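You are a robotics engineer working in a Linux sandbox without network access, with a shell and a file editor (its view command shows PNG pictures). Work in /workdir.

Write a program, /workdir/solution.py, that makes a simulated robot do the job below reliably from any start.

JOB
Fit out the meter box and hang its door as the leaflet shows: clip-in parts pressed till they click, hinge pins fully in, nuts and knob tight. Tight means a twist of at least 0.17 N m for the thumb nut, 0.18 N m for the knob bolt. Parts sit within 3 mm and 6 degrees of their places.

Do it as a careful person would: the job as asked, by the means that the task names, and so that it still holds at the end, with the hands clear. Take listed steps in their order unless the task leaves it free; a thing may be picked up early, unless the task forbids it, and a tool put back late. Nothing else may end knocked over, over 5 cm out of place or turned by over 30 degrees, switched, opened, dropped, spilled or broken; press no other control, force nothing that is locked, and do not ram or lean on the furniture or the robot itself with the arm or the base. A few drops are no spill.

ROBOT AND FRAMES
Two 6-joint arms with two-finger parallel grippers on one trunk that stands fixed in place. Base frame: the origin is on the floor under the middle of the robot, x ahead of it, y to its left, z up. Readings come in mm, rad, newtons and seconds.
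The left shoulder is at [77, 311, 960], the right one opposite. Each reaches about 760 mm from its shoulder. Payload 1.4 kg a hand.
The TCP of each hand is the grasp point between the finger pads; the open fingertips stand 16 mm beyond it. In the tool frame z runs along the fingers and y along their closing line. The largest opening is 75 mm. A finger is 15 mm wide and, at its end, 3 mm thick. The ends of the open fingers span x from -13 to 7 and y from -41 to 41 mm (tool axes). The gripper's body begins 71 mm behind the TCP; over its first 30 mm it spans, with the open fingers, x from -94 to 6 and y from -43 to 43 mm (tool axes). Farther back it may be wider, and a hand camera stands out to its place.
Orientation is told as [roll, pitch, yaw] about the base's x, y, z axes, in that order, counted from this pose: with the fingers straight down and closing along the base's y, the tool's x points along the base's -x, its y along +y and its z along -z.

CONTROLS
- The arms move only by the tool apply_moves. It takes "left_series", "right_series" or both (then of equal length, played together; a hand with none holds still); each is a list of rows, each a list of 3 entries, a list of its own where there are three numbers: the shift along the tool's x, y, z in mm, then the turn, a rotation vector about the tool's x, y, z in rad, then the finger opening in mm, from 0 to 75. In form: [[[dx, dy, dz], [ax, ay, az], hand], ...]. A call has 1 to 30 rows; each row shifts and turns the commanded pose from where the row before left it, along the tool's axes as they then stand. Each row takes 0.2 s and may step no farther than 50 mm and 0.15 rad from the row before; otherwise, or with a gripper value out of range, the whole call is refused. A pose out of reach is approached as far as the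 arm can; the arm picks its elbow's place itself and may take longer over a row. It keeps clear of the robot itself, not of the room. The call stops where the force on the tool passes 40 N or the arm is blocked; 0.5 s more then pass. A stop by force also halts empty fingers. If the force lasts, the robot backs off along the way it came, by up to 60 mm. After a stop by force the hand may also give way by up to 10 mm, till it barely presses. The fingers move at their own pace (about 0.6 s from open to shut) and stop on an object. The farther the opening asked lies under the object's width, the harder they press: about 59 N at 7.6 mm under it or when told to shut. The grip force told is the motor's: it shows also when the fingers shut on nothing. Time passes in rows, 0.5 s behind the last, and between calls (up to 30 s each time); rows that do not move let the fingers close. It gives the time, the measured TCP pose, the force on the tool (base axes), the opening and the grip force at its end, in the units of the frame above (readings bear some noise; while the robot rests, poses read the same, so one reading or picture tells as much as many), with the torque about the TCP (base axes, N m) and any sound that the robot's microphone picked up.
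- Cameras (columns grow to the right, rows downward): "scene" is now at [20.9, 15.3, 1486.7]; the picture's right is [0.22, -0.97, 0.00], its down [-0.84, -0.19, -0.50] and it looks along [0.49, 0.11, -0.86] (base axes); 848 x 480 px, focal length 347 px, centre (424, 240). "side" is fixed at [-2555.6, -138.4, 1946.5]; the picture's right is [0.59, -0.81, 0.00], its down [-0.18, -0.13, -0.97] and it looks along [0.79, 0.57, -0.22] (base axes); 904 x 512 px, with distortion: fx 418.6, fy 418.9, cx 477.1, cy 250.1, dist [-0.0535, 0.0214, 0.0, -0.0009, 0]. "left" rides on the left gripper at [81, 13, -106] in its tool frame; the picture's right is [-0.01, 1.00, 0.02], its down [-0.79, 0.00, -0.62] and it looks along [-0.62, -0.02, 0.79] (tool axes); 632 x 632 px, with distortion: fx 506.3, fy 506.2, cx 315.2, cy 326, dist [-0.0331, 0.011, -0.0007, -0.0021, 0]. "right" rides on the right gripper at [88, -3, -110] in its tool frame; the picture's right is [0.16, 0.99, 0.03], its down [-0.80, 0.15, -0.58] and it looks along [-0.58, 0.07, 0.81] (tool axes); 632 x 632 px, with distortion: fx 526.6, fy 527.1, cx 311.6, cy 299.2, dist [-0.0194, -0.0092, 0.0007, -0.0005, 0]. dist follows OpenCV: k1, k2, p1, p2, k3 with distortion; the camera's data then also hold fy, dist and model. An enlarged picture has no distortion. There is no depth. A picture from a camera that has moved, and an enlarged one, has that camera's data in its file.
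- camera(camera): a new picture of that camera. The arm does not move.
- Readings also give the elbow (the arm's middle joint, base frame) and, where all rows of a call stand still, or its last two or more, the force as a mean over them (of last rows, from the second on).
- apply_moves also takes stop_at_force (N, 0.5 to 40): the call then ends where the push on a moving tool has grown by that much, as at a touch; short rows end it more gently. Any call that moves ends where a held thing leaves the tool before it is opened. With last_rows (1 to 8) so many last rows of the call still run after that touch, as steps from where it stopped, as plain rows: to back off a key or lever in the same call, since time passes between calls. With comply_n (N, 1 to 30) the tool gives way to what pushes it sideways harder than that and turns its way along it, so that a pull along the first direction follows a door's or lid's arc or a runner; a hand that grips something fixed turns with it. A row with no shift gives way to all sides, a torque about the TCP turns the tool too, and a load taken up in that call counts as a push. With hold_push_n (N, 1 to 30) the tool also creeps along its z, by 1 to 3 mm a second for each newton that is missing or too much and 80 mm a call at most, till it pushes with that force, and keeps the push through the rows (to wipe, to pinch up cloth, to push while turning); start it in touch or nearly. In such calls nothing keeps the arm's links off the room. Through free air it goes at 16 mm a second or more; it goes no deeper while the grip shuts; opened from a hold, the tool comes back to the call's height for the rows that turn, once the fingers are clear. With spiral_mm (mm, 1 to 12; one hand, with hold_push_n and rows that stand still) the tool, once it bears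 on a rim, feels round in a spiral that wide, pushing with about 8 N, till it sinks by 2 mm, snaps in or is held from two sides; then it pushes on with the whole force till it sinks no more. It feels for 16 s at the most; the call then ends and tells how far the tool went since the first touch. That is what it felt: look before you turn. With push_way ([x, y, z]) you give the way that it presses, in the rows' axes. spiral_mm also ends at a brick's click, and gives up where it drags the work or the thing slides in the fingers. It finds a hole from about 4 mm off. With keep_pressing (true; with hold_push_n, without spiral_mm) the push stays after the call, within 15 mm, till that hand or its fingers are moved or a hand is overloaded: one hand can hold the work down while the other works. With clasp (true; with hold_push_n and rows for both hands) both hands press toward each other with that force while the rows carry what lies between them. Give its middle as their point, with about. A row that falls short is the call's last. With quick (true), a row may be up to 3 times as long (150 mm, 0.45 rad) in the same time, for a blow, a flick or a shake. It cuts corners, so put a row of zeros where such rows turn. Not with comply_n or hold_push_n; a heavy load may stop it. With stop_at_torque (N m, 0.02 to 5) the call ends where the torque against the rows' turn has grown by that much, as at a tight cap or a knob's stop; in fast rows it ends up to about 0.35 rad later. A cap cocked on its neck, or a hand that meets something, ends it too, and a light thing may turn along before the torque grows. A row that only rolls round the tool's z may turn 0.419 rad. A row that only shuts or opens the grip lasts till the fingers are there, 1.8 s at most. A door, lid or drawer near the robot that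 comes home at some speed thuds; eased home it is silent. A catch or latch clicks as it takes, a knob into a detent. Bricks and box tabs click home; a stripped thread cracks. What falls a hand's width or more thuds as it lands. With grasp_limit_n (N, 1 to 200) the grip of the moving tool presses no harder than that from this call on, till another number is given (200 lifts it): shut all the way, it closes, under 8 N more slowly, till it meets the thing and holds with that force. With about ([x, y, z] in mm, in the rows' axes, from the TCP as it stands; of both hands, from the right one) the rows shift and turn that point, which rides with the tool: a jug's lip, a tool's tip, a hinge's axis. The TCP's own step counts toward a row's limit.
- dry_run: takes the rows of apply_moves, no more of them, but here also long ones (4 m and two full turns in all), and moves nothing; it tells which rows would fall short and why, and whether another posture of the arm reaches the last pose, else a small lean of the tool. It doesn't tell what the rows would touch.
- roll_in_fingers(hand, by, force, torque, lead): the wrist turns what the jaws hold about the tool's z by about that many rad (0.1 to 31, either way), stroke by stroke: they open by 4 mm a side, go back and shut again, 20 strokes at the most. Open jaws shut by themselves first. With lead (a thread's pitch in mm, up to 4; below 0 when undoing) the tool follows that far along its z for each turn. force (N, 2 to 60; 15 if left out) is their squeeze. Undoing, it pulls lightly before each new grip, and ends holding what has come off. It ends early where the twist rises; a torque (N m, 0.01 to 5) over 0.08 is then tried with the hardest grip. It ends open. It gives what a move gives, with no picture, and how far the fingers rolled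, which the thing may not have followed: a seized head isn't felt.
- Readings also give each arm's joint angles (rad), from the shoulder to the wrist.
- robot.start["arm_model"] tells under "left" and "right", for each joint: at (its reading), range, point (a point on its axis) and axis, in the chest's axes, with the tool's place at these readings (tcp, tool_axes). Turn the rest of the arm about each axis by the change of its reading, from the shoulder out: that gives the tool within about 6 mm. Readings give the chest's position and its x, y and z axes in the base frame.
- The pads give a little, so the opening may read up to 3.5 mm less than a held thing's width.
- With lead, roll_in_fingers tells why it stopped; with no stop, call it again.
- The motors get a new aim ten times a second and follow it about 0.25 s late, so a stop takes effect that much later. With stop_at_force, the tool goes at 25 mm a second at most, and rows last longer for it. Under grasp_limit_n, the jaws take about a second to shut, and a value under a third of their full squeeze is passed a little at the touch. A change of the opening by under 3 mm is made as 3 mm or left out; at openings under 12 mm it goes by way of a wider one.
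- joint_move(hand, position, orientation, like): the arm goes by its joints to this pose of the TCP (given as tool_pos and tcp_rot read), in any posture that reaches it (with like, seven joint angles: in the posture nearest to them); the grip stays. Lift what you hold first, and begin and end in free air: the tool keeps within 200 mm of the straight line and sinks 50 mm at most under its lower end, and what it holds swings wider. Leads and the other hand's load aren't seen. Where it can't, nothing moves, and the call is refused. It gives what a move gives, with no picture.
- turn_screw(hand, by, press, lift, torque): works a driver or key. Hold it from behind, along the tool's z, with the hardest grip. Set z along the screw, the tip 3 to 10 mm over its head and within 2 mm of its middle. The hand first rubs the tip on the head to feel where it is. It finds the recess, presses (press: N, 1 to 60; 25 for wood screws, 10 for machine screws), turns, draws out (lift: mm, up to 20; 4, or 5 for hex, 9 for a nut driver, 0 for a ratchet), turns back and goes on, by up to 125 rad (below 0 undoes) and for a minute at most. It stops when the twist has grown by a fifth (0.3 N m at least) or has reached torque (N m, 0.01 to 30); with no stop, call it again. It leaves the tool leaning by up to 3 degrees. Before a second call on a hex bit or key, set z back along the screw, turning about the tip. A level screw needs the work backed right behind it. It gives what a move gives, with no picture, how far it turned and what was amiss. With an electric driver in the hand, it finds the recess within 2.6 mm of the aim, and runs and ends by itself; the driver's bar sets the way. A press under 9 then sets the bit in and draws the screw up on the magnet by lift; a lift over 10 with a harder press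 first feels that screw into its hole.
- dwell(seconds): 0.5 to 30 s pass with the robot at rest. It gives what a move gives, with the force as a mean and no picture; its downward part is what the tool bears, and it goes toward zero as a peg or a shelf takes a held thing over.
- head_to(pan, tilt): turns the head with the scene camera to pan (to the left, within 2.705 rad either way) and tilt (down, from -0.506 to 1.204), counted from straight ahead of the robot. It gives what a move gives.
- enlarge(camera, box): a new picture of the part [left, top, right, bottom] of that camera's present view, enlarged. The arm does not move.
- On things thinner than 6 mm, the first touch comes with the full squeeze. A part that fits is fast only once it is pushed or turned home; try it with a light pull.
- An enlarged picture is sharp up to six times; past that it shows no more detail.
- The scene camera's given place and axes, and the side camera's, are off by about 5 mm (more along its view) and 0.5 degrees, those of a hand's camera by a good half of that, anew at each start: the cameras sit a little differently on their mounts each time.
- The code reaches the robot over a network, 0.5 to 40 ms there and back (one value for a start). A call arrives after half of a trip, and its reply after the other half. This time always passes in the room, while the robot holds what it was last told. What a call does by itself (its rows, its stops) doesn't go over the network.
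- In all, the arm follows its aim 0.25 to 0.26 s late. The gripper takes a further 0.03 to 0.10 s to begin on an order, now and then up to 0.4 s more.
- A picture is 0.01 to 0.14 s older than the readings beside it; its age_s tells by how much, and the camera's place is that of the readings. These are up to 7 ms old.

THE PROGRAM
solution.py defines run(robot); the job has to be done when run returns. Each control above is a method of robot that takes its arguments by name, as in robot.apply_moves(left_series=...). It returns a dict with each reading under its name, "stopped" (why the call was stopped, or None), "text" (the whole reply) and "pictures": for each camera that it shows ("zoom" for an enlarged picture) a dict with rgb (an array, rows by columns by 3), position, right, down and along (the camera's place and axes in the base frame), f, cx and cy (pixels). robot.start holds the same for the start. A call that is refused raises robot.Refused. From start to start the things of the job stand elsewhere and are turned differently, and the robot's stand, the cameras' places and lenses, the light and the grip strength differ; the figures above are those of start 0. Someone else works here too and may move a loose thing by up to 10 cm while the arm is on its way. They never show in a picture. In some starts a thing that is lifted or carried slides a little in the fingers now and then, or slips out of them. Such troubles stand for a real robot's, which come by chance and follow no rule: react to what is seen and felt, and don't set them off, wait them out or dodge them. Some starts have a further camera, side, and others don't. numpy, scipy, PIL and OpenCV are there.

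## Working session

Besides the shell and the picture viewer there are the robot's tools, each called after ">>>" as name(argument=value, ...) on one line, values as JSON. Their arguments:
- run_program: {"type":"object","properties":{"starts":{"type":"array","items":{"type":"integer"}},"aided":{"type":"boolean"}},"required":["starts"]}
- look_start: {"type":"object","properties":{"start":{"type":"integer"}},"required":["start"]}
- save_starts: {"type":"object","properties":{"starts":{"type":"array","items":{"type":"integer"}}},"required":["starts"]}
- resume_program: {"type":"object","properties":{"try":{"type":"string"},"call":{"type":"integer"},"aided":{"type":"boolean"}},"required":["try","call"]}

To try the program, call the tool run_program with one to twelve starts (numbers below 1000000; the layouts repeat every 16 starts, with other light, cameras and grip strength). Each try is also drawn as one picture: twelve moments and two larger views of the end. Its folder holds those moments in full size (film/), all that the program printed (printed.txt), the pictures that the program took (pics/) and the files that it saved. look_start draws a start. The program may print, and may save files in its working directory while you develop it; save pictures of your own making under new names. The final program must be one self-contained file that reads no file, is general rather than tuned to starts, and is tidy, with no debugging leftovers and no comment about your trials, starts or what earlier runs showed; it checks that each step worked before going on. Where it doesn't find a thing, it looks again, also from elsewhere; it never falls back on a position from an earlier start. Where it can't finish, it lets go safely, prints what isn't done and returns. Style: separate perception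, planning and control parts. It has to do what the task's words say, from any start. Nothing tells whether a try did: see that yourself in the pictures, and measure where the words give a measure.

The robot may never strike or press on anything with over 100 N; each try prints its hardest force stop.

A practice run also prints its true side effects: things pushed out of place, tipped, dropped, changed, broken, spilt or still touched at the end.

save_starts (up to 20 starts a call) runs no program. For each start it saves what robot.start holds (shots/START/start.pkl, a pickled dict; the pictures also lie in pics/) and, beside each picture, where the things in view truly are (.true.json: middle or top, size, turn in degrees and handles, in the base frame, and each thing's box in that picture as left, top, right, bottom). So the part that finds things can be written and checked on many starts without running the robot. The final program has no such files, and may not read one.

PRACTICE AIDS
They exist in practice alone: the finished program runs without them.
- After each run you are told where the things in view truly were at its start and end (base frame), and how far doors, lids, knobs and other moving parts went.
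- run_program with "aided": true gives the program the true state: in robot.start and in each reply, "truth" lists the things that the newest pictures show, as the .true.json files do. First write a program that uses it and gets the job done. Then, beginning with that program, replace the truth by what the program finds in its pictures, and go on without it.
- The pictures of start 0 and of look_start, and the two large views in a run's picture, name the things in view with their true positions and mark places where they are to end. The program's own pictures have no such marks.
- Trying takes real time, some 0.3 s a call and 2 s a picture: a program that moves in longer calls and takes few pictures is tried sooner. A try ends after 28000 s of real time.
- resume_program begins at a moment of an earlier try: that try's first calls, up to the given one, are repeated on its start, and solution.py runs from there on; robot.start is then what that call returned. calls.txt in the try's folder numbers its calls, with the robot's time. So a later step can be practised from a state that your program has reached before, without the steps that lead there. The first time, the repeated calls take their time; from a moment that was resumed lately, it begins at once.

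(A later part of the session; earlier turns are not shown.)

```bash
cd /workdir && cat src/j_job.py exp/dev3.py; cat tools/d_find.py
```

```text
# ======================================================================================
# Control, part 3: fitting the parts, in the leaflet's order.
# ======================================================================================

Step = collections.namedtuple("Step", "kind seat entry fastening turn", defaults=[np.eye(3)])
PANEL = np.array([0, 27.5, RAIL_TOP])
STEPS = (  # `entry` is the height over its seat at which a part that is off centre is stopped.
    *(Step(CABLE_GROMMET, (*at, -3.2), 5.5, "clip") for at in CABLE_HOLES),
    Step(EARTH_GROMMET, (*EARTH_HOLE, -3.2), 5.5, "clip"),
    Step(FUSE_BOARD, PANEL, 14.2, "rest"),
    *(Step(NUT, (*at, RAIL_TOP + 4.1), 11.0, "thread") for at in STUDS),
    *(Step(CARRIER, PANEL + (*at, BASE_FLOOR), 8.3, "clip") for at in FUSE_BASES),
    Step(LINK, PANEL + (*LINK_FRAME, 4.1), 5.0, "clip"),
    Step(SWITCH, PANEL + (*SWITCH_FRAME, 4.1), 5.0, "clip"),
    Step(METER, PANEL + (*METER_FRAME, 4.1), 5.0, "clip"),
    Step(COVER, PANEL + (*METER_FRAME, 4.1) + (0, -31.45, 7.9), 10.3, "clip"),
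    Step(DOOR, (0, 0, 49.0), 11.0, "rest"),
    *(Step(PIN, (side * (HINGE_END - 43.5), HINGE_Y, HINGE_Z), 43.5, "pin", rot(side * Y * math.pi / 2)) for side in (-1, 1)),
    Step(KNOB, (*KNOB_HOLE, 48.5), 14.0, "thread"),
    Step(WINDOW, (*CUT_OUT, 58.5), 4.0, "clip"))
PITCH, SNUG, TIGHT, VERY_TIGHT = 1.0, 0.14, 0.24, 0.34


class Fitter(Handler):
    def persist(self, action, *arguments):
        """Carries out an action; after trouble, frees the hands, looks the bench over and tries again."""
        trouble = self.latest_pick = None
        for _ in range(8):
            try:
                if trouble:
                    self.recover()
                return action(*arguments)
            except (Trouble, self.robot.Refused) as error:
                trouble = error
        raise Trouble(str(trouble))

    def recover(self):
        if self.latest_pick:
            (part, grasp), self.latest_pick = self.latest_pick, None
            part.failed_grasps.append(grasp)
        for arm in self.arms.values():
            self.get_clear(arm)
        self.look_round()

    def look_round(self):
        self.park()
        self.world.track_jig(6.0)
        self.world.survey()
        self.search()

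    def draw_near(self):
        """Makes the parts safe on the board and draws it to where the arms reach well into the box."""
        world, tended = self.world, []
        while part := next((part for part in self.strays() if tended.count(part) < 2), None):
            tended.append(part)
            with contextlib.suppress(Trouble):
                self.persist(self.secure, part)
            if not self.strays():
                self.persist(self.look_round)
        self.persist(self.slide_jig, np.clip(world.home.pose[0, 3] - WORKING_DISTANCE, 0, LONGEST_PULL))
        self.persist(self.look_round)

    def secure(self, part):
        if part not in self.strays():
            return
        if part.kind is KNOB:
            box = self.world.box
            arm, place = self.bring(part, [inverse(box.pose) @ box.place(KNOB_IN_RACK)])
            self.enter(arm, place, 14 * box.scale)
            self.lower(arm, place)
        else:
            self.put_on_board(part)

    def carry_out(self, step):
        part, place = self.persist(self.fit, step)
        if step.fastening == "thread":
            self.persist(self.tighten, part, place)

    def clear_up(self):
        """Frees the hands and slides the board back to where it stood."""
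        self.persist(self.recover)
        self.persist(self.slide_jig, 8.0)

    def fit(self, step):
        """Brings a part to its seat and presses it in, or sets it on its thread. Gives the part and the seat."""
        box, axis = self.world.box, self.world.box.pose[:3, :3] @ step.turn[:, 2]
        seat, entry = pose(np.multiply(step.seat, box.scale), step.turn), step.entry * box.scale
        parts = [part for part in self.world.parts if part.kind is step.kind and part.body and not part.fitted]
        if not parts:
            raise Trouble(f"no {step.kind.name} is to be seen")
        part = min(parts, key=lambda part: norm(part.body.middle - box.world(step.seat)))
        arm, place = self.bring(part, [seat], (entry + 18) * axis)
        self.enter(arm, place, entry)
        if step.fastening == "clip":
            self.clip_in(arm, place)
        elif step.fastening == "thread":
            self.release(arm, lifted(place, self.misfit(arm, place)[0]))
        else:
            self.bed_down(arm, place)
        part.fitted = True
        return part, place

    def misfit(self, arm, place):
        """Looks how far the load still stands out of its seat, at its worst corner, and how far it is aside."""
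        self.check(arm, place)
        shifts = arm.held.corners - arm.load.at(place).corners
        return (shifts @ place[:3, 2]).max(), norm(cross((arm.held.pose - place)[:3, 3], place[:3, 2]))

    def enter(self, arm, place, entry):
        """Offers the load to its seat with a light push, again and again, till it is past the rim."""
        axis, mouth = place[:3, 2], lifted(place, entry, place[:3, 2])
        if self.space().blindness(arm.hand, lifted([mouth @ inverse(arm.load.pose)], 10), mouth[:3, 3] + 10 * Z)[0] > 0.5:
            self.hover(arm, lifted(mouth, 18, axis), 27)
        self.hover(arm, mouth, 18, axis)
        for attempt in range(12):
            arm.glide(lifted(mouth @ inverse(arm.load.pose), 7, axis))
            self.check(arm, place)
            tool = mouth @ inverse(arm.load.pose)
            path, push = arm.line(tool, speed=12), -(3 + 0.6 * attempt) * axis
            arm.follow(path + arm.line(lifted(tool, -min(entry / 2, 6), axis), push, place[:3, 3], start=path[-1]))
            height, aside = self.misfit(arm, place)
            if height < entry - min(0.3 * entry, 3) and aside < 4 or "snap" in arm.sounds:
                return
        raise Trouble(f"the {arm.part.kind.name} does not enter its seat")

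    def press(self, arm, tool, axis, point, forces):
        """Presses harder and harder, till something is heard to snap in. Tells whether it did."""
        for force in forces:
            if "snap" not in arm.sounds:
                arm.glide(tool, -force * axis, point)
        arm.glide(tool)
        return "snap" in arm.sounds

    def clip_in(self, arm, place):
        """Presses the load till it clicks: first as it is held, then with the fingertips on its top."""
        part, tool, axis = arm.part, place @ inverse(arm.load.pose), place[:3, 2]
        opening = arm.width - 10 if arm.width > 27 else 0
        clicked = self.press(arm, tool, axis, place[:3, 3], (10, 16, 22))
        self.release(arm, place)
        if not clicked:
            tool, point = pressing_pose(part.body, tool, opening)
            arm.set_fingers(opening)
            arm.home_in(lifted(tool, 4, axis), 2.0, axis)
            arm.glide(lifted(tool, 1, axis), -3 * axis, point)
            clicked = self.press(arm, tool, axis, point, (12, 18, 24, 29, 33, 36))
            arm.glide(lifted(tool, 14, axis))
        if not clicked:
            raise Trouble(f"the {part.kind.name} does not click")

    def bed_down(self, arm, place):
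        """Pushes a part that only rests or slides in its seat all the way in, and lets go of it."""
        part, axis = arm.part, place[:3, 2]
        for force in (5, 8, 11):
            arm.glide(place @ inverse(arm.load.pose), -(arm.weight + force) * axis, place[:3, 3], speed=20)
            if self.misfit(arm, place)[0] < (2.5 if part.kind.large else 1.2):
                arm.glide(place @ inverse(arm.load.pose), -arm.weight * Z, place[:3, 3])
                return self.release(arm, place)
        raise Trouble(f"the {part.kind.name} does not go right in")

    def tighten(self, part, place):
        """Screws a nut or bolt down, stroke by stroke, till it is tight."""
        world, axis = self.world, place[:3, 3]
        plan = turning_stroke(part.kind, world.box.scale, place, self.space(part), self.offsets)
        if not plan:
            raise Trouble(f"no hand can turn the {part.kind.name}")
        arm, stroke, width = self.call_up(plan[0]), plan[1], plan[2]
        arm.opening, twists = width + STROKE_PLAY, [0.0]
        self.travel(arm, lifted(stroke[0], part.body.pose[2, 3] - axis[2] + 22))
        world.sight(arm, world.hand_view(arm), axis)
        height, index = part.body.pose[2, 3] - axis[2], 0
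        while twists[-1] < VERY_TIGHT and sum(twist > TIGHT for twist in twists[-6:]) < 3:
            tools = lifted(stroke, max(height, 0))
            if height < -4 * PITCH:
                raise Trouble(f"the {part.kind.name} does not come tight")
            if index == len(stroke) - 1:
                arm.set_fingers(width + STROKE_PLAY)
                arm.follow(arm.arc(tools[-1], axis, index * STROKE_STEP))
                index = 0
                world.sight(arm, world.hand_view(arm), axis)
            elif twists[-1] > TIGHT:
                arm.set_fingers(width + STROKE_PLAY)
            if arm.opening:
                arm.home_in(tools[index], 1.8)
                arm.set_fingers(0)
                if not -4.5 < arm.width - width < 3:
                    raise Trouble(f"the fingers missed the {part.kind.name}")
            steps = min(2 if max(twists[-3:]) > SNUG else 6, len(stroke) - 1 - index)
            arm.follow(arm.arc(tools[index], axis, -steps * STROKE_STEP, -1.5 * Z))
            index, height = index + steps, height - PITCH * steps * STROKE_STEP / (2 * math.pi)
            part.body = part.body.at(lifted(place, max(height, 0)))
            twists.append(arm.twist)
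        arm.set_fingers(width + STROKE_PLAY)
        arm.glide(lifted(tools[index], 15))
        arm.rise(12)
        view = world.hand_view(arm)
        world.sight(arm, view, axis)
        if world.sight_depth(view, part) and part.body.pose[2, 3] > axis[2] + 2:
            raise Trouble(f"the {part.kind.name} is stuck short of its seat")
        part.body = part.body.at(place)


def run(robot):
    fitter, left_to_do = Fitter(robot), list(STEPS)
    try:
        fitter.get_bearings()
        fitter.persist(fitter.search)
        fitter.draw_near()
        while left_to_do:
            fitter.carry_out(left_to_do[0])
            del left_to_do[0]
        print("All parts are fitted.")
    except (Trouble, robot.Refused) as trouble:
        print(f"Stopped because {trouble}. Not done: {', '.join(step.kind.name for step in left_to_do)}.")
    try:
        if fitter.world.home:
            fitter.clear_up()
    except Trouble as trouble:
        print(f"The board is not back in its place: {trouble}.")


import pickle, time, os, traceback
np.set_printoptions(precision=2,suppress=True,linewidth=200)
class Spy:
    def __init__(s,r): s.r=r; s.start=r.start; s.Refused=r.Refused; s.n=0; s.truth=[]; s.last=r.start; s.t0=time.time()
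    def __getattr__(s,name):
        f=getattr(s.r,name)
        def g(**kw):
            s.n+=1; o=f(**kw)
            if o.get('truth'): s.truth=o['truth']
            if 'left_tool_pos' in o:
                s.last=o
                if name=='apply_moves' and note().strip(): log('NOTE',note())
            return o
        return g
SPY=[None]
def stamp(): return f'[{SPY[0].n} {SPY[0].last["clock"]:.0f}s]'
def log(*a): print(stamp(),*a,file=open('log.txt','a'))
def say(*a): print(stamp(),*a,flush=True); log(*a)
def note(): return ' | '.join(l for l in SPY[0].last['text'].split('\n') if not l.startswith(('clock','left','right','chest','head','stops so far')))
def tr(name): return [(t['centre'],t['yaw'],t['tilt']) for t in SPY[0].truth if t['name']==name]
def drawn(v,bs,name,others=(),zoom=1):
    im=cv2.resize(v.rgb,None,fx=zoom,fy=zoom,interpolation=cv2.INTER_CUBIC)
    if bs:
        e=EdgeSet(v,bs,others,np.zeros(3),3000)
        for u in (e.pixels+.5)*zoom-.5: cv2.circle(im,tuple((u*16).astype(int)),6,(255,0,255),-1,cv2.LINE_AA,4)
    os.makedirs('dbg',exist_ok=True); cv2.imwrite(f'dbg/{SPY[0].n:04d}_{name.replace(" ","_")}.jpg',im[:,:,::-1],[1,85])
_align=align
LAST=[None]
def align(*a,**k):
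    LAST[0]=_align(*a,**k); return LAST[0]
def fs(): f=LAST[0]; return f'{f.score:.2f} n{f.samples} {f.twist[:3].round(1)} {(f.twist[3:]/DEG).round(1)}'
def hook(cls,name,after=None,before=None):
    f=getattr(cls,name)
    def g(s,*a,**k):
        if before: before(s,*a,**k)
        r=f(s,*a,**k)
        if after: after(s,r,*a,**k)
        return r
    setattr(cls,name,g)
def off(arm,place,world):
    d=arm.held.pose@inverse(place); R=world.box.pose[:3,:3]; t=pose_twist(d,place[:3,3]); return f'{(t[:3]@R).round(1)} {(t[3:]@R/DEG).round(1)}'
def lean(T): return f'{math.acos(np.clip(-T[2,2],-1,1))/DEG:.0f}'
hook(World,'sight',lambda s,r,arm,view,*a,**k: log('   sight',fs()))
hook(World,'sight_part',lambda s,r,view,part,*a,**k:(log('   part',part.kind.name,fs()),drawn(view,[part.body],'part_'+part.kind.name)))
hook(World,'sight_depth',lambda s,r,view,part,*a,**k:(log('   depth',part.kind.name,r,fs()),drawn(view,[part.body],'depth_'+part.kind.name,s.bodies(part))))
def _load(s,r,arm,view,*a,**k):
    log('   load',fs(),'w',arm.width); v=copy.copy(view); v.blockers=v.blockers[:1]; drawn(v,[arm.held]+s.jig[:1]+[p.body for p in s.parts if p.fitted and p.body],'load_'+arm.part.kind.name)
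hook(World,'sight_load',_load)
hook(World,'track_jig',lambda s,r,*a,**k:log('   jig',fs(),s.calibration['box']))
FD=[None]
hook(World,'finder',lambda s,r,*a:FD.__setitem__(0,r))
hook(World,'survey',lambda s,r,*a:(log('survey missing',[p.kind.name for p in s.parts if not p.body]),drawn(FD[0].view.reduced(2),[p.body for p in s.parts if p.body and not p.fitted],'survey')))
hook(Finder,'confirms',lambda s,r,body,*a:log('   confirm',body.middle.round(),fs()))
hook(Finder,'find',lambda s,r,kind,*a:log('   find',kind.name,[(round(float(g.score),2),g.body.middle.round()) for g in r]))
hook(Arm,'home_in',lambda s,r,goal,*a,**k:log('   home',(s.tool-goal)[:3,3].round(1)))
ARC=[0]
hook(Arm,'arc',lambda s,r,t,a,ang,*x:ARC.__setitem__(0,ang))
hook(Arm,'follow',lambda s,r,p:(ARC[0]<0 and log(f'   twist {s.twist:.2f} by {ARC[0]/DEG:.0f}',s.width,lean(s.tool),((solve_joints(s.hand,s.command)[0]-s.posture.reading)/DEG).round(1)),ARC.__setitem__(0,0)))
hook(Fitter,'misfit',lambda s,r,*a:log('  misfit',np.round(r,1)))
hook(Arm,'glide',lambda s,r,goal,*a,**k: a and norm(a[0])>5 and log('   push',round(norm(a[0])),(s.tool-goal)[:3,3].round(1),SPY[0].last[s.hand+'_wrist_force']))
hook(Handler,'pick',lambda s,r,part,grasp,*a:log('pick',part.kind.name,grasp.hand,f'{grasp.width:.1f} reads {r.width} lean',lean(r.tool),'grip',SPY[0].last[r.hand+'_grip_force'],'tip',apply(inverse(r.load.pose),(0,0,FINGERTIP)).round(1),'plan',apply(grasp.tool,(0,0,FINGERTIP)).round(1)))
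hook(Handler,'check',lambda s,r,arm,place,*a:log('  off',off(arm,place,s.world),'lean',lean(arm.tool)))
def _ti(s,t): say('TROUBLE',str(t)[:100]); log(''.join([f'{x.name}:{x.lineno} ' for x in traceback.extract_stack()[-12:-1] if x.name!='g']))
Trouble.__init__=_ti
hook(Fitter,'carry_out',lambda s,r,st:checkpoint(s,st.kind.name))
hook(Fitter,'draw_near',lambda s,r:checkpoint(s,'pulled'),lambda s:checkpoint(s,'bearings'))
hook(Fitter,'clear_up',lambda s,r:(checkpoint(s,'end'),say('home off',s.world.home.local(s.world.box.pose[:3,3])[:2].round(),round((yaw_of(s.world.box.pose)-yaw_of(s.world.home.pose))/DEG,1),f'{time.time()-SPY[0].t0:.0f}s real')))
_run=run
def run(robot): SPY[0]=Spy(robot); _run(SPY[0])
class Pk(pickle.Pickler):
    def persistent_id(s,o):
        if isinstance(o,Spy): return 'SPY'
        if isinstance(o,(Kind,Shape,type)):
            for k,v in globals().items():
                if v is o: return k
                if isinstance(v,Kind) and v.shape is o: return k+'.shape'
class Un(pickle.Unpickler):
    def persistent_load(s,k): return SPY[0] if k=='SPY' else eval(k)
def checkpoint(h,tag=''):
    with open(f'state{SPY[0].n}.pkl','wb') as f: Pk(f).dump(h.__dict__)
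    log('CHECKPOINT',tag)
def restore(robot,run,n):
    SPY[0]=Spy(robot); h=Fitter.__new__(Fitter); h.__dict__.update(Un(open(f'/workdir/runs/{run}/state{n}.pkl','rb')).load()); SPY[0].n=n; return h
from calib import *
import time
J=pickle.load(open('/workdir/data/jigs2.pkl','rb')); ims=[]; res={}
ORDER=[(DOOR,1),(FUSE_BOARD,1),(METER,1),(WINDOW,1),(SWITCH,1),(COVER,1),(CARRIER,3),(LINK,1),(CABLE_GROMMET,2),(EARTH_GROMMET,1),(NUT,2)]
def crop(m,b,r=45):
    u=m.project(b.middle).astype(int); r=int(max(r,b.radius*2.2)); p=dict(m.p); x,y=max(u[0]-r,0),max(u[1]-r,0); p['rgb']=m.rgb[y:u[1]+r,x:u[0]+r]; p['cx']-=x; p['cy']-=y; v=V(p); v.pose=m.pose
    return cv2.resize(draw(v,[b],3),(190,190),interpolation=cv2.INTER_AREA)
if __name__=='__main__':
  for n in [int(a) for a in sys.argv[1:]] or range(16):
    L=pickle.load(open(f'/workdir/data/scene{n}.pkl','rb')); T,s,C=J[n]; m=V(stitch(L[1:])); m.pose=C; t0=time.time()
    known=[Body(x,T,s) for x in(BOX,BOARD,RACK_SHAPE)]; F=Finder(m,known[0],known[0],np.median(m.rgb[tuple(m.project(known[0].world(np.random.default_rng(0).uniform(BOX.low, BOX.high, (400, 3))))[:,::-1].astype(int).T)],axis=0)); o=f'{n:2d}'; res[n]=[]
    known+=[Body(k.shape,T@pose(p[:3,3]*s,p[:3,:3]),s) for k,p in zip((KNOB,PIN,PIN),[KNOB_IN_RACK]+PINS_IN_RACK)]
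    extra=[] if F.confirms(known[3],known[:3]) else [(KNOB,1)]
    if extra: del known[3]
    for kind,c in ORDER[:4]+extra+ORDER[4:]:
        f=F.find(kind,c+1,known,bench_relief(known[0],known[:3]+[b for b in known[3:] if b.radius>90])); o+=' '+kind.name.split()[-1][:2]; tr=[t for t in L[0]['truth'] if t['name']==kind.name]
        for sc,b,lean,_ in f[:c]:
            known.append(b); o+=f' {sc*100:.0f}'; res[n].append((kind.name,b.pose)); tilt=math.acos(np.clip(b.pose[2,2],-1,1))/DEG; bad=kind is KNOB or lean or (tilt>20 and kind not in(CARRIER,SWITCH))
            if tr:
                t=min(tr,key=lambda t:norm(t['centre']-b.middle)); e=norm(t['centre']-b.middle)-0.008*norm(b.middle-known[2].middle)
                if e>3.5 or abs(tilt-t['tilt'])>6: o+=f'(!{e:.0f} t{tilt:.0f}/{t["tilt"]:.0f})'; bad=True
            if bad: ims.append((crop(m,b),f'{n} {kind.name[-5:]} {tilt:.0f}'))
        o+=f'|{f[c][0]*100:.0f}' if len(f)>c else '|-' if len(f)==c else ' MISSING'
    print(o,f'{time.time()-t0:.0f}s')
  ims=ims[:50]; sheet([i[0] for i in ims],10,'/tmp/s.jpg',[i[1] for i in ims])
  if len(res)==16: pickle.dump(res,open('/workdir/data/found.pkl','wb'))
```

>>> run_program(starts=[0,2,3,4], aided=true)

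```text
start 0: the program ran to its end; ended at 2176 s after 1541 calls; force stops 0; side effects: meter parts board hangs over the edge; picture: runs/036_start0/film.png
truly, at the start (base frame, mm): fuse board middle [674.0, -261.0, 766.0], turned -65.0 degrees; case door middle [596.0, 370.0, 777.0], turned 91.0 degrees; hinge pin middle [406.0, 432.0, 778.0], turned 88.0 degrees; hinge pin middle [451.0, 433.0, 778.0], turned 88.0 degrees; cable grommet middle [404.0, 174.0, 765.0], turned 21.0 degrees; cable grommet middle [435.0, 106.0, 765.0], turned -2.0 degrees; earth grommet middle [362.0, 326.0, 751.0], turned 11.0 degrees; thumb nut middle [435.0, -105.0, 765.0], turned -48.0 degrees; thumb nut middle [365.0, -47.0, 750.0], turned -156.0 degrees; fuse carrier middle [415.0, 53.0, 764.0], turned 134.0 degrees; fuse carrier middle [418.0, -298.0, 764.0], turned 118.0 degrees; fuse carrier middle [450.0, -220.0, 764.0], turned 36.0 degrees; neutral link middle [390.0, -278.0, 766.0], turned 59.0 degrees; main switch middle [485.0, -316.0, 766.0], turned -151.0 degrees; electric meter middle [533.0, -130.0, 773.0], turned 119.0 degrees; terminal cover middle [519.0, -252.0, 765.0], turned -75.0 degrees
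truly, at the end (base frame, mm): fuse board middle [490.0, 77.0, 785.0], turned -86.0 degrees; case door middle [469.0, 76.0, 834.0], turned -86.0 degrees; hinge pin middle [461.0, -236.0, 762.0], turned 2.0 degrees; hinge pin middle [563.0, 197.0, 827.0], turned -179.0 degrees; fuse carrier middle [517.0, 19.0, 799.0], turned -86.0 degrees; electric meter middle [490.0, 104.0, 796.0], turned -86.0 degrees; terminal cover middle [461.0, 102.0, 794.0], turned -87.0 degrees; sight window middle [333.0, 283.0, 763.0], turned -131.0 degrees; knob bolt middle [315.0, 373.0, 784.0], turned -87.0 degrees; meter case middle [472.0, 76.0, 800.0], turned -86.0 degrees; meter parts board middle [446.0, 75.0, 762.0], turned -87.0 degrees
[424 717s] TROUBLE left hand out of reach, approached as far as the arm can: row 1 (row 1: the arm can't take that pose
[627 1084s] TROUBLE the fingers shut to 38.8 mm on the 28.3 mm of the fuse carrier
[761 1254s] TROUBLE the fuse carrier does not enter its seat
[932 1533s] TROUBLE the main switch is no longer where it was
[1177 1908s] TROUBLE the hinge pin does not go right in
[1205 1933s] TROUBLE there is no free way
[1229 1950s] TROUBLE there is no free way
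[1253 1968s] TROUBLE there is no free way
[1277 1986s] TROUBLE there is no free way
[1301 2003s] TROUBLE there is no free way
[1325 2020s] TROUBLE there is no free way
[1349 2038s] TROUBLE there is no free way
[1349 2038s] TROUBLE there is no free way
Stopped because there is no free way. Not done: hinge pin, knob bolt, sight window.
[1373 2055s] TROUBLE there is no free way
[1397 2072s] TROUBLE there is no free way
[1421 2090s] TROUBLE there is no free way
[1445 2107s] TROUBLE there is no free way
[1469 2124s] TROUBLE there is no free way
[1493 2141s] TROUBLE there is no free way
[1517 2159s] TROUBLE there is no free way
[1541 2176s] TROUBLE there is no free way
[1541 2176s] TROUBLE there is no free way
The board is not back in its place: there is no free way.

start 2: the program ran to its end; ended at 1491 s after 989 calls; force stops 0; side effects: none; picture: runs/036_start2/film.png
truly, at the start (base frame, mm): fuse board middle [636.0, -176.0, 764.0], turned -89.0 degrees; case door middle [568.0, 402.0, 775.0], turned 91.0 degrees; hinge pin middle [383.0, 464.0, 776.0], turned 90.0 degrees; hinge pin middle [429.0, 466.0, 776.0], turned 90.0 degrees; cable grommet middle [352.0, 235.0, 750.0], turned -92.0 degrees; cable grommet middle [344.0, 182.0, 752.0], turned -85.0 degrees; earth grommet middle [354.0, 59.0, 748.0], turned -165.0 degrees; thumb nut middle [362.0, -36.0, 748.0], turned 102.0 degrees; thumb nut middle [391.0, -80.0, 762.0], turned -62.0 degrees; fuse carrier middle [526.0, -334.0, 761.0], turned 3.0 degrees; fuse carrier middle [420.0, -281.0, 761.0], turned -63.0 degrees; fuse carrier middle [474.0, -251.0, 769.0], turned 132.0 degrees; neutral link middle [430.0, -218.0, 764.0], turned 0.0 degrees; main switch middle [484.0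, -302.0, 763.0], turned 38.0 degrees; electric meter middle [513.0, -98.0, 771.0], turned 176.0 degrees; sight window middle [367.0, 291.0, 761.0], turned 83.0 degrees
truly, at the end (base frame, mm): fuse board middle [583.0, 114.0, 783.0], turned -86.0 degrees; case door middle [558.0, 410.0, 775.0], turned 93.0 degrees; hinge pin middle [370.0, 466.0, 776.0], turned 6.0 degrees; hinge pin middle [416.0, 469.0, 776.0], turned 6.0 degrees; cable grommet middle [486.0, 191.0, 771.0], turned -123.0 degrees; cable grommet middle [499.0, 22.0, 771.0], turned -123.0 degrees; thumb nut middle [541.0, 199.0, 785.0], turned -176.0 degrees; thumb nut middle [554.0, 22.0, 785.0], turned -105.0 degrees; fuse carrier middle [490.0, -359.0, 747.0], turned -84.0 degrees; fuse carrier middle [612.0, 55.0, 797.0], turned -85.0 degrees; fuse carrier middle [609.0, 86.0, 798.0], turned 95.0 degrees; neutral link middle [440.0, -214.0, 764.0], turned 2.0 degrees; main switch middle [492.0, -294.0, 763.0], turned 39.0 degrees; electric meter middle [519.0, -91.0, 771.0], turned 177.0 degrees; terminal cover middle [554.0, -269.0, 762.0], turned -180.0 degrees; sight window middle [360.0, 292.0, 761.0], turned 85.0 degrees
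[130 259s] TROUBLE stopped in row 7 (left hand): the held thing left the tool; the commanded pose is now the measured o
[157 292s] TROUBLE stopped in row 27 (left hand): the held thing left the tool; the commanded pose is now the measured 
[796 1388s] TROUBLE the fingers shut to 0.0 mm on the 28.8 mm of the fuse carrier
[827 1417s] TROUBLE the fingers shut to 0.0 mm on the 28.8 mm of the fuse carrier
[848 1423s] TROUBLE no grasp takes the fuse carrier to its place
[866 1423s] TROUBLE no grasp takes the fuse carrier to its place
[884 1423s] TROUBLE no grasp takes the fuse carrier to its place
[902 1423s] TROUBLE no grasp takes the fuse carrier to its place
[920 1423s] TROUBLE no grasp takes the fuse carrier to its place
[938 1423s] TROUBLE no grasp takes the fuse carrier to its place
[938 1423s] TROUBLE no grasp takes the fuse carrier to its place
Stopped because no grasp takes the fuse carrier to its place. Not done: fuse carrier, neutral link, main switch, electric meter, terminal cover, case door, hinge pin, hinge pin, knob bolt, sight window.
[989 1491s] home off [-8.  0.] 1.9 1832s real

start 3: the program ran to its end; ended at 328 s after 340 calls; force stops 0; side effects: none; picture: runs/036_start3/film.png
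truly, at the start (base frame, mm): fuse board middle [699.0, -147.0, 755.0], turned 90.0 degrees; case door middle [702.0, 416.0, 766.0], turned 93.0 degrees; hinge pin middle [522.0, 494.0, 767.0], turned 89.0 degrees; hinge pin middle [567.0, 491.0, 767.0], turned 89.0 degrees; cable grommet middle [527.0, 287.0, 754.0], turned -99.0 degrees; cable grommet middle [452.0, 200.0, 740.0], turned 154.0 degrees; earth grommet middle [438.0, -44.0, 740.0], turned 29.0 degrees; thumb nut middle [426.0, -179.0, 740.0], turned 4.0 degrees; thumb nut middle [496.0, 27.0, 754.0], turned 89.0 degrees; fuse carrier middle [482.0, 161.0, 753.0], turned -74.0 degrees; fuse carrier middle [454.0, -253.0, 753.0], turned 74.0 degrees; fuse carrier middle [484.0, -189.0, 753.0], turned -87.0 degrees; neutral link middle [508.0, -124.0, 755.0], turned 18.0 degrees; main switch middle [587.0, -238.0, 765.0], turned -84.0 degrees; electric meter middle [572.0, -51.0, 762.0], turned -81.0 degrees; terminal cover middle [462.0, -139.0, 754.0], turned 159.0 degrees
truly, at the end (base frame, mm): fuse board middle [677.0, -140.0, 755.0], turned 91.0 degrees; case door middle [665.0, 423.0, 766.0], turned 94.0 degrees; hinge pin middle [483.0, 496.0, 767.0], turned 177.0 degrees; hinge pin middle [528.0, 494.0, 767.0], turned 177.0 degrees; cable grommet middle [493.0, 290.0, 754.0], turned -98.0 degrees; cable grommet middle [478.0, 78.0, 754.0], turned 50.0 degrees; earth grommet middle [484.0, 225.0, 754.0], turned 12.0 degrees; thumb nut middle [499.0, -253.0, 754.0], turned -68.0 degrees; thumb nut middle [469.0, 28.0, 754.0], turned 90.0 degrees; fuse carrier middle [452.0, 162.0, 753.0], turned -72.0 degrees; fuse carrier middle [435.0, -252.0, 753.0], turned 75.0 degrees; fuse carrier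 middle [463.0, -188.0, 753.0], turned -86.0 degrees; neutral link middle [485.0, -122.0, 755.0], turned 20.0 degrees; main switch middle [566.0, -234.0, 765.0], turned -83.0 degrees; electric meter middle [547.0, -47.0, 762.0], turned -79.0 degrees; terminal cover middle [439.0, -138.0, 754.0], turned 160.0 degrees
[72 141s] TROUBLE the earth grommet is no longer where it was
[158 244s] TROUBLE stopped in row 4 (right hand): the arm was blocked; the commanded pose is now the measured one
[214 308s] TROUBLE the box is not seen where it should be
[223 308s] TROUBLE the box is not seen where it should be
[232 308s] TROUBLE the box is not seen where it should be
[241 308s] TROUBLE the box is not seen where it should be
[250 308s] TROUBLE the box is not seen where it should be
[259 308s] TROUBLE the box is not seen where it should be
[268 308s] TROUBLE the box is not seen where it should be
[268 308s] TROUBLE the box is not seen where it should be
Stopped because the box is not seen where it should be. Not done: cable grommet, cable grommet, earth grommet, fuse board, thumb nut, thumb nut, fuse carrier, fuse carrier, fuse carrier, neutral link, main switch, electric meter, terminal cover, case door, hinge pin, hinge pin, knob bolt, sight window.
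[277 308s] TROUBLE the box is not seen where it should be
[286 308s] TROUBLE the box is not seen where it should be
[295 308s] TROUBLE the box is not seen where it should be
[304 308s] TROUBLE the box is not seen where it should be
[313 308s] TROUBLE the box is not seen where it should be
[322 308s] TROUBLE the box is not seen where it should be
[331 308s] TROUBLE the box is not seen where it should be
[340 308s] TROUBLE the box is not seen where it should be
[340 308s] TROUBLE the box is not seen where it should be
The board is not back in its place: the box is not seen where it should be.

start 4: the program ran to its end; ended at 2183 s after 1308 calls; force stops 0; side effects: none; picture: runs/036_start4/film.png
truly, at the start (base frame, mm): fuse board middle [739.0, -382.0, 770.0], turned 104.0 degrees; case door middle [664.0, 287.0, 781.0], turned 91.0 degrees; hinge pin middle [477.0, 349.0, 782.0], turned 92.0 degrees; hinge pin middle [524.0, 348.0, 782.0], turned 92.0 degrees; cable grommet middle [432.0, 11.0, 756.0], turned -21.0 degrees; cable grommet middle [423.0, 179.0, 758.0], turned -88.0 degrees; earth grommet middle [518.0, 141.0, 769.0], turned 36.0 degrees; thumb nut middle [502.0, -41.0, 769.0], turned -164.0 degrees; thumb nut middle [474.0, 33.0, 769.0], turned 72.0 degrees; fuse carrier middle [429.0, -430.0, 763.0], turned 179.0 degrees; fuse carrier middle [461.0, -369.0, 776.0], turned -90.0 degrees; fuse carrier middle [626.0, -404.0, 768.0], turned 65.0 degrees; neutral link middle [494.0, -308.0, 770.0], turned 90.0 degrees; main switch middle [494.0, -431.0, 770.0], turned 144.0 degrees; electric meter middle [575.0, -267.0, 777.0], turned 16.0 degrees; terminal cover middle [598.0, -352.0, 769.0], turned -139.0 degrees
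truly, at the end (base frame, mm): case door middle [632.0, -2.0, 840.0], turned -90.0 degrees; hinge pin middle [734.0, -123.0, 833.0], turned -124.0 degrees; electric meter middle [654.0, 24.0, 801.0], turned -91.0 degrees; sight window middle [492.0, 236.0, 767.0], turned -178.0 degrees; knob bolt middle [537.0, -9.0, 843.0], turned 124.0 degrees
[119 246s] TROUBLE the fingers shut to 0.0 mm on the 25.1 mm of the cable grommet
[1060 1898s] TROUBLE the fingers missed the knob bolt
[1098 1951s] TROUBLE the fingers missed the knob bolt
[1124 1978s] TROUBLE the fingers missed the knob bolt
[1150 2005s] TROUBLE the fingers missed the knob bolt
[1175 2030s] TROUBLE the fingers missed the knob bolt
[1200 2054s] TROUBLE the fingers missed the knob bolt
[1226 2081s] TROUBLE the fingers missed the knob bolt
[1253 2111s] TROUBLE the fingers missed the knob bolt
[1253 2111s] TROUBLE the fingers missed the knob bolt
Stopped because the fingers missed the knob bolt. Not done: knob bolt, sight window.
[1308 2183s] home off [-26.  -9.] 0.5 2395s real
```

```bash
cd /workdir && cp -r src bak/33; grep -n -B12 -A6 "TROUBLE" runs/036_start0/log.txt | cut -c1-200 | sed -n 1,110p
```

```text
281-[404 677s]    home [ 0.4  1.1 -0.2]
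282-[406 680s]    twist 0.05 by -45 20.5 0 [-0.4 -1.2  1.5 -1.4 -0.5  0.5]
283-[407 683s]    twist 0.02 by -45 20.5 1 [-0.4 -1.2  1.7 -1.5 -0.3  0.9]
284-[408 686s]    twist 0.04 by -45 20.5 1 [ 0.3 -1.1  1.6 -1.2 -0.2  0.6]
285-[411 692s]    sight 0.50 n500 [1.  0.8 0.5] [ 0.  -0.1 -0. ]
286-[413 696s]    home [-0.7  0.4 -1.2]
287-[415 699s]    twist 0.01 by -45 20.5 1 [-0.2 -1.3  1.4 -1.6 -0.3  0.4]
288-[416 702s]    twist 0.05 by -45 20.5 1 [-0.2 -1.3  1.6 -1.4  0.2  0.6]
289-[417 704s]    twist 0.24 by -45 20.5 1 [ 0.1 -1.   1.4 -0.9  0.4  1.2]
290-[420 711s]    sight 0.51 n500 [ 0.8  0.3 -0.1] [-0.  -0.1 -0.2]
291-[421 713s]    home [-0.2 -0.7  0.7]
292-[423 715s]    twist 0.31 by -15 20.5 1 [-0.5  1.   0.6 -1.  -0.6  2.5]
293:[424 717s] TROUBLE left hand out of reach, approached as far as the arm can: row 1 (row 1: the arm can't take that pose
294-[424 717s] _run_module_as_main:203 _run_code:88 <module>:75 run:2501 run:2421 carry_out:2289 persist:2244 tighten:2393 set_fingers:1946 play:1965 
295-[436 728s]    jig 0.50 n1200 [0.4 0.6 0. ] [ 0.   0.  -0.1] [459.13  69.23 766.63  -1.53   0.94]
296-[448 728s]    confirm [481. 368. 775.] 0.74 n500 [1.  0.4 0.1] [ 0.1  0.  -0. ]
297-[448 728s]    confirm [ 432. -134.  773.] 0.66 n500 [ 1.   0.4 -0.1] [-0.   0.2 -0. ]
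298-[448 728s]    confirm [331. 279. 762.] 0.79 n317 [0.6 0.5 0.1] [-0.4 -0.1 -0.1]
299-[448 728s]    confirm [314. 369. 782.] 0.58 n136 [0.7 0.1 0. ] [-4.8  1.9  0.6]
--
413-[606 1043s]    home [-1.1 -0.  -0.3]
414-[608 1046s]    twist 0.04 by -45 20.2 8 [-0.3  1.3  0.3 -0.1  0.2  0.1]
415-[609 1049s]    twist 0.14 by -45 20.2 8 [-0.3  1.   0.7 -0.5  0.3  1. ]
416-[610 1051s]    twist 0.08 by -45 19.5 8 [-0.1 -0.8  1.1  0.6  0.4  0.3]
417-[611 1053s]    twist 0.58 by -15 19.0 8 [-0.4 -0.5  0.4  1.2  0.2  3.5]
418-[615 1056s]    sight 0.52 n500 [ 1.  -2.   0.1] [-0.2 -0.1 -0.3]
419-[615 1056s]    depth thumb nut True 0.72 n102 [0.1 0.2 0.4] [-0.  -0.   2.5]
420-[615 1056s] CHECKPOINT thumb nut
421-[619 1066s]    jig 0.53 n1200 [-0.3 -0.4  0. ] [0.  0.  0.1] [458.42  68.59 766.63  -1.54   0.94]
422-[622 1076s]    sight 0.72 n199 [ 2.2 -1.6  3. ] [-0.4 -0.6  0.2]
423-[622 1076s]    part fuse carrier 0.49 n210 [ 0.  -0.   1.3] [2.9 2.4 1.7]
424-[626 1083s]    home [-1.4  0.3 -0.8]
425:[627 1084s] TROUBLE the fingers shut to 38.8 mm on the 28.3 mm of the fuse carrier
426-[627 1084s] _run_code:88 <module>:75 run:2501 run:2421 carry_out:2287 persist:2244 fit:2304 bring:2151 pick:2055 
427-[638 1097s]    jig 0.49 n1200 [0.4 0.4 0. ] [ 0.  0. -0.] [458.5   69.02 766.63  -1.53   0.94]
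428-[650 1097s]    confirm [481. 368. 775.] 0.74 n500 [1.2 0.7 0.1] [0.1 0.  0.1]
429-[650 1097s]    confirm [ 431. -134.  773.] 0.66 n500 [ 1.9  0.6 -0.1] [-0.1  0.2  0. ]
430-[650 1097s]    confirm [330. 278. 762.] 0.77 n319 [0.9 0.6 0.1] [-0.4 -0.2 -0. ]
431-[650 1097s]    confirm [314. 369. 782.] 0.59 n136 [0.9 0.1 0. ] [-5.   1.7  0.6]
--
563-[755 1248s]   off [ 1.5 -3.2  8.9] [-1.  -0.3 -0.3] lean 60
564-[757 1250s]    sight 0.75 n45 [ 0.2 -0.9 -3.6] [-0.4  0.  -0.1]
565-[757 1250s]    load 0.00 n0 [0. 0. 0.] [0. 0. 0.] w 27.2
566-[757 1250s]   off [ 0.9 -0.2  6. ] [ 0.1 -0.   0.4] lean 60
567-[757 1250s]   misfit [6.1 0.9]
568-[759 1252s]    sight 0.77 n35 [-0.2 -0.5 -0.5] [-0.   0.2 -0.1]
569-[759 1252s]    load 0.00 n0 [0. 0. 0.] [0. 0. 0.] w 27.2
570-[759 1252s]   off [ 0.5 -1.9 11.7] [-1.2 -0.1 -0.4] lean 60
571-[761 1254s]    sight 0.76 n44 [-0.7 -0.3 -3.7] [-0.3  0.2 -0.1]
572-[761 1254s]    load 0.00 n0 [0. 0. 0.] [0. 0. 0.] w 27.2
573-[761 1254s]   off [0.5 0.4 6. ] [ 0.4 -0.5 -0.1] lean 60
574-[761 1254s]   misfit [6.1 0.6]
575:[761 1254s] TROUBLE the fuse carrier does not enter its seat
576-[761 1254s] _run_module_as_main:203 _run_code:88 <module>:75 run:2501 run:2421 carry_out:2287 persist:2244 fit:2305 enter:2336 
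577-[776 1279s]    jig 0.49 n1200 [0.5 0.2 0. ] [ 0.  0. -0.] [458.55  68.83 766.63  -1.53   0.94]
578-[788 1279s]    confirm [481. 367. 775.] 0.74 n500 [1.2 0.9 0.1] [0.1 0.  0.1]
579-[788 1279s]    confirm [ 431. -134.  773.] 0.66 n500 [ 1.8  0.8 -0.1] [-0.1  0.2  0. ]
580-[788 1279s]    confirm [330. 278. 762.] 0.77 n318 [0.8 0.8 0.1] [-0.4 -0.1 -0. ]
581-[788 1279s]    confirm [314. 368. 782.] 0.60 n136 [0.9 0.3 0. ] [-5.2  1.5  0.7]
--
679-[915 1497s]    home [-4.5 -0.2 -0.8]
680-[918 1500s]    load 0.57 n162 [-0.3 -0.3 -2.1] [-0.1  0.   0.1] w 50.0
681-[918 1500s] pick main switch right 51.0 reads 50.0 lean 23 grip 59.6 tip [ 0.5  0.1 10.7] plan [ 1.8  0.  14.3]
682-[921 1511s]    sight 0.20 n434 [0.3 3.5 4.3] [ 0.7 -0.1  0.1]
683-[921 1511s]    load 0.59 n163 [ 0.2  0.1 -0.2] [ 1.  -0.5 -0.1] w 50.0
684-[921 1511s]   off [ 2.   5.  24.5] [ 0.2  0.1 -1.5] lean 66
685-[926 1517s]    sight 0.51 n477 [0.  6.  7.9] [ 1.5 -0.3  0.1]
686-[926 1517s]    part main switch 0.66 n123 [ 1.8 -5.4  0.4] [-0.1  0.8  0.8]
687-[930 1528s]    jig 0.51 n1200 [ 0. -0.  0.] [0. 0. 0.] [459.1   68.66 766.63  -1.53   0.94]
688-[932 1533s]    sight 0.60 n116 [-0.1 -0.1  0.3] [-0.1  0.2  0.1]
689-[932 1533s]    part main switch 0.18 n214 [-3.6 -0.7 -1. ] [ 0.7  0.4 -0.5]
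690-[932 1533s]    find main switch [(0.62, array([319., 214., 774.]))]
691:[932 1533s] TROUBLE the main switch is no longer where it was
692-[932 1533s] <module>:75 run:2501 run:2421 carry_out:2287 persist:2244 fit:2304 bring:2151 pick:2048 look_at:2099 
693-[942 1542s]    jig 0.51 n1200 [0.3 0.1 0. ] [ 0.   0.  -0.1] [459.08  68.93 766.63  -1.53   0.94]
694-[954 1542s]    confirm [481. 368. 775.] 0.74 n500 [1.1 0.8 0.1] [ 0.1  0.  -0. ]
695-[954 1542s]    confirm [ 432. -134.  773.] 0.67 n500 [ 1.   0.8 -0.1] [-0.1  0.2 -0. ]
696-[954 1542s]    confirm [330. 278. 762.] 0.77 n318 [0.6 0.9 0.1] [-0.4 -0.2 -0.1]
697-[954 1542s]    confirm [314. 368. 782.] 0.61 n136 [0.9 0.4 0. ] [-5.3  1.2  0.6]
--
874-[1173 1905s]   off [ 27.6   3.9 -10.2] [-1.1 -2.8 -1.1] lean 35
875-[1173 1905s]   misfit [27.8 10.9]
876-[1174 1906s]    push 8 [ -1.5 -23.7 -20.3] [0.8, -13.1, -2.3]
877-[1175 1906s]    sight 0.20 n235 [ 2.8 -0.6  1.5] [-0.1 -0.9  0.1]
878-[1175 1906s]    load 0.59 n64 [ 0.6 -0.8 -0.1] [ 0.2 -0.1 -0. ] w 8.8
879-[1175 1906s]   off [ 25.6   0.7 -23.1] [-2.7 -2.5 -2.7] lean 35
880-[1175 1906s]   misfit [25.9 23.1]
881-[1176 1908s]    push 11 [ -0.6 -22.7 -18.5] [-5.9, -15.1, -3.1]
882-[1177 1908s]    sight 0.14 n231 [ 3.3 -1.9  0.7] [-0.1 -0.5 -0.3]
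883-[1177 1908s]    load 0.59 n59 [ 0.  -0.1 -0. ] [ 0.4 -0.1 -0. ] w 8.8
884-[1177 1908s]   off [ 24.    1.3 -21.5] [-2.5 -3.3 -2.7] lean 34
885-[1177 1908s]   misfit [24.3 21.5]
886:[1177 1908s] TROUBLE the hinge pin does not go right in
887-[1177 1908s] _run_module_as_main:203 _run_code:88 <module>:75 run:2501 run:2421 carry_out:2287 persist:2244 fit:2311 bed_down:2370 
888-[1191 1925s]    jig 0.55 n647 [-0.   0.2  0. ] [ 0.  0. -0.] [458.99  69.57 766.63  -1.53   0.94]
889-[1203 1925s]    confirm [330. 279. 762.] 0.79 n317 [0.7 0.2 0.1] [-0.4 -0.1 -0.1]
890-[1203 1925s]    confirm [314. 369. 782.] 0.60 n136 [ 0.8 -0.2  0. ] [-4.7  2.1  0.9]
891-[1203 1925s]    confirm [ 444. -250.  761.] 0.27 n141 [ 5.2 -0.1  0.2] [ 0.4  0.5 -0.6]
892-[1203 1925s]    find hinge pin [(0.12, array([290., 504., 747.]))]
893-[1203 1925s] survey missing ['hinge pin']
894-[1205 1933s]    sight 0.60 n124 [ 1.5 -1.8  0.3] [-0.3 -0.1  0.2]
895-[1205 1933s]    find hinge pin [(0.06, array([271., 103., 756.]))]
896:[1205 1933s] TROUBLE there is no free way
897-[1205 1933s] _run_code:88 <module>:75 run:2501 run:2421 carry_out:2287 persist:2243 recover:2255 look_round:2261 search:2109 travel:2018 
898-[1215 1943s]    jig 0.55 n647 [-0.   0.2  0. ] [ 0.  0. -0.] [458.96  69.57 766.63  -1.53   0.94]
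899-[1227 1943s]    confirm [330. 279. 762.] 0.79 n317 [0.7 0.2 0.1] [-0.4 -0.1 -0.1]
900-[1227 1943s]    confirm [314. 369. 782.] 0.60 n136 [ 0.9 -0.3  0. ] [-5.2  1.5  0.6]
901-[1227 1943s]    find hinge pin [(0.1, array([289., 504., 747.]))]
902-[1227 1943s] survey missing ['hinge pin']
903-[1229 1950s]    sight 0.57 n122 [ 1.5 -2.1  0.3] [-0.3 -0.1  0.2]
```

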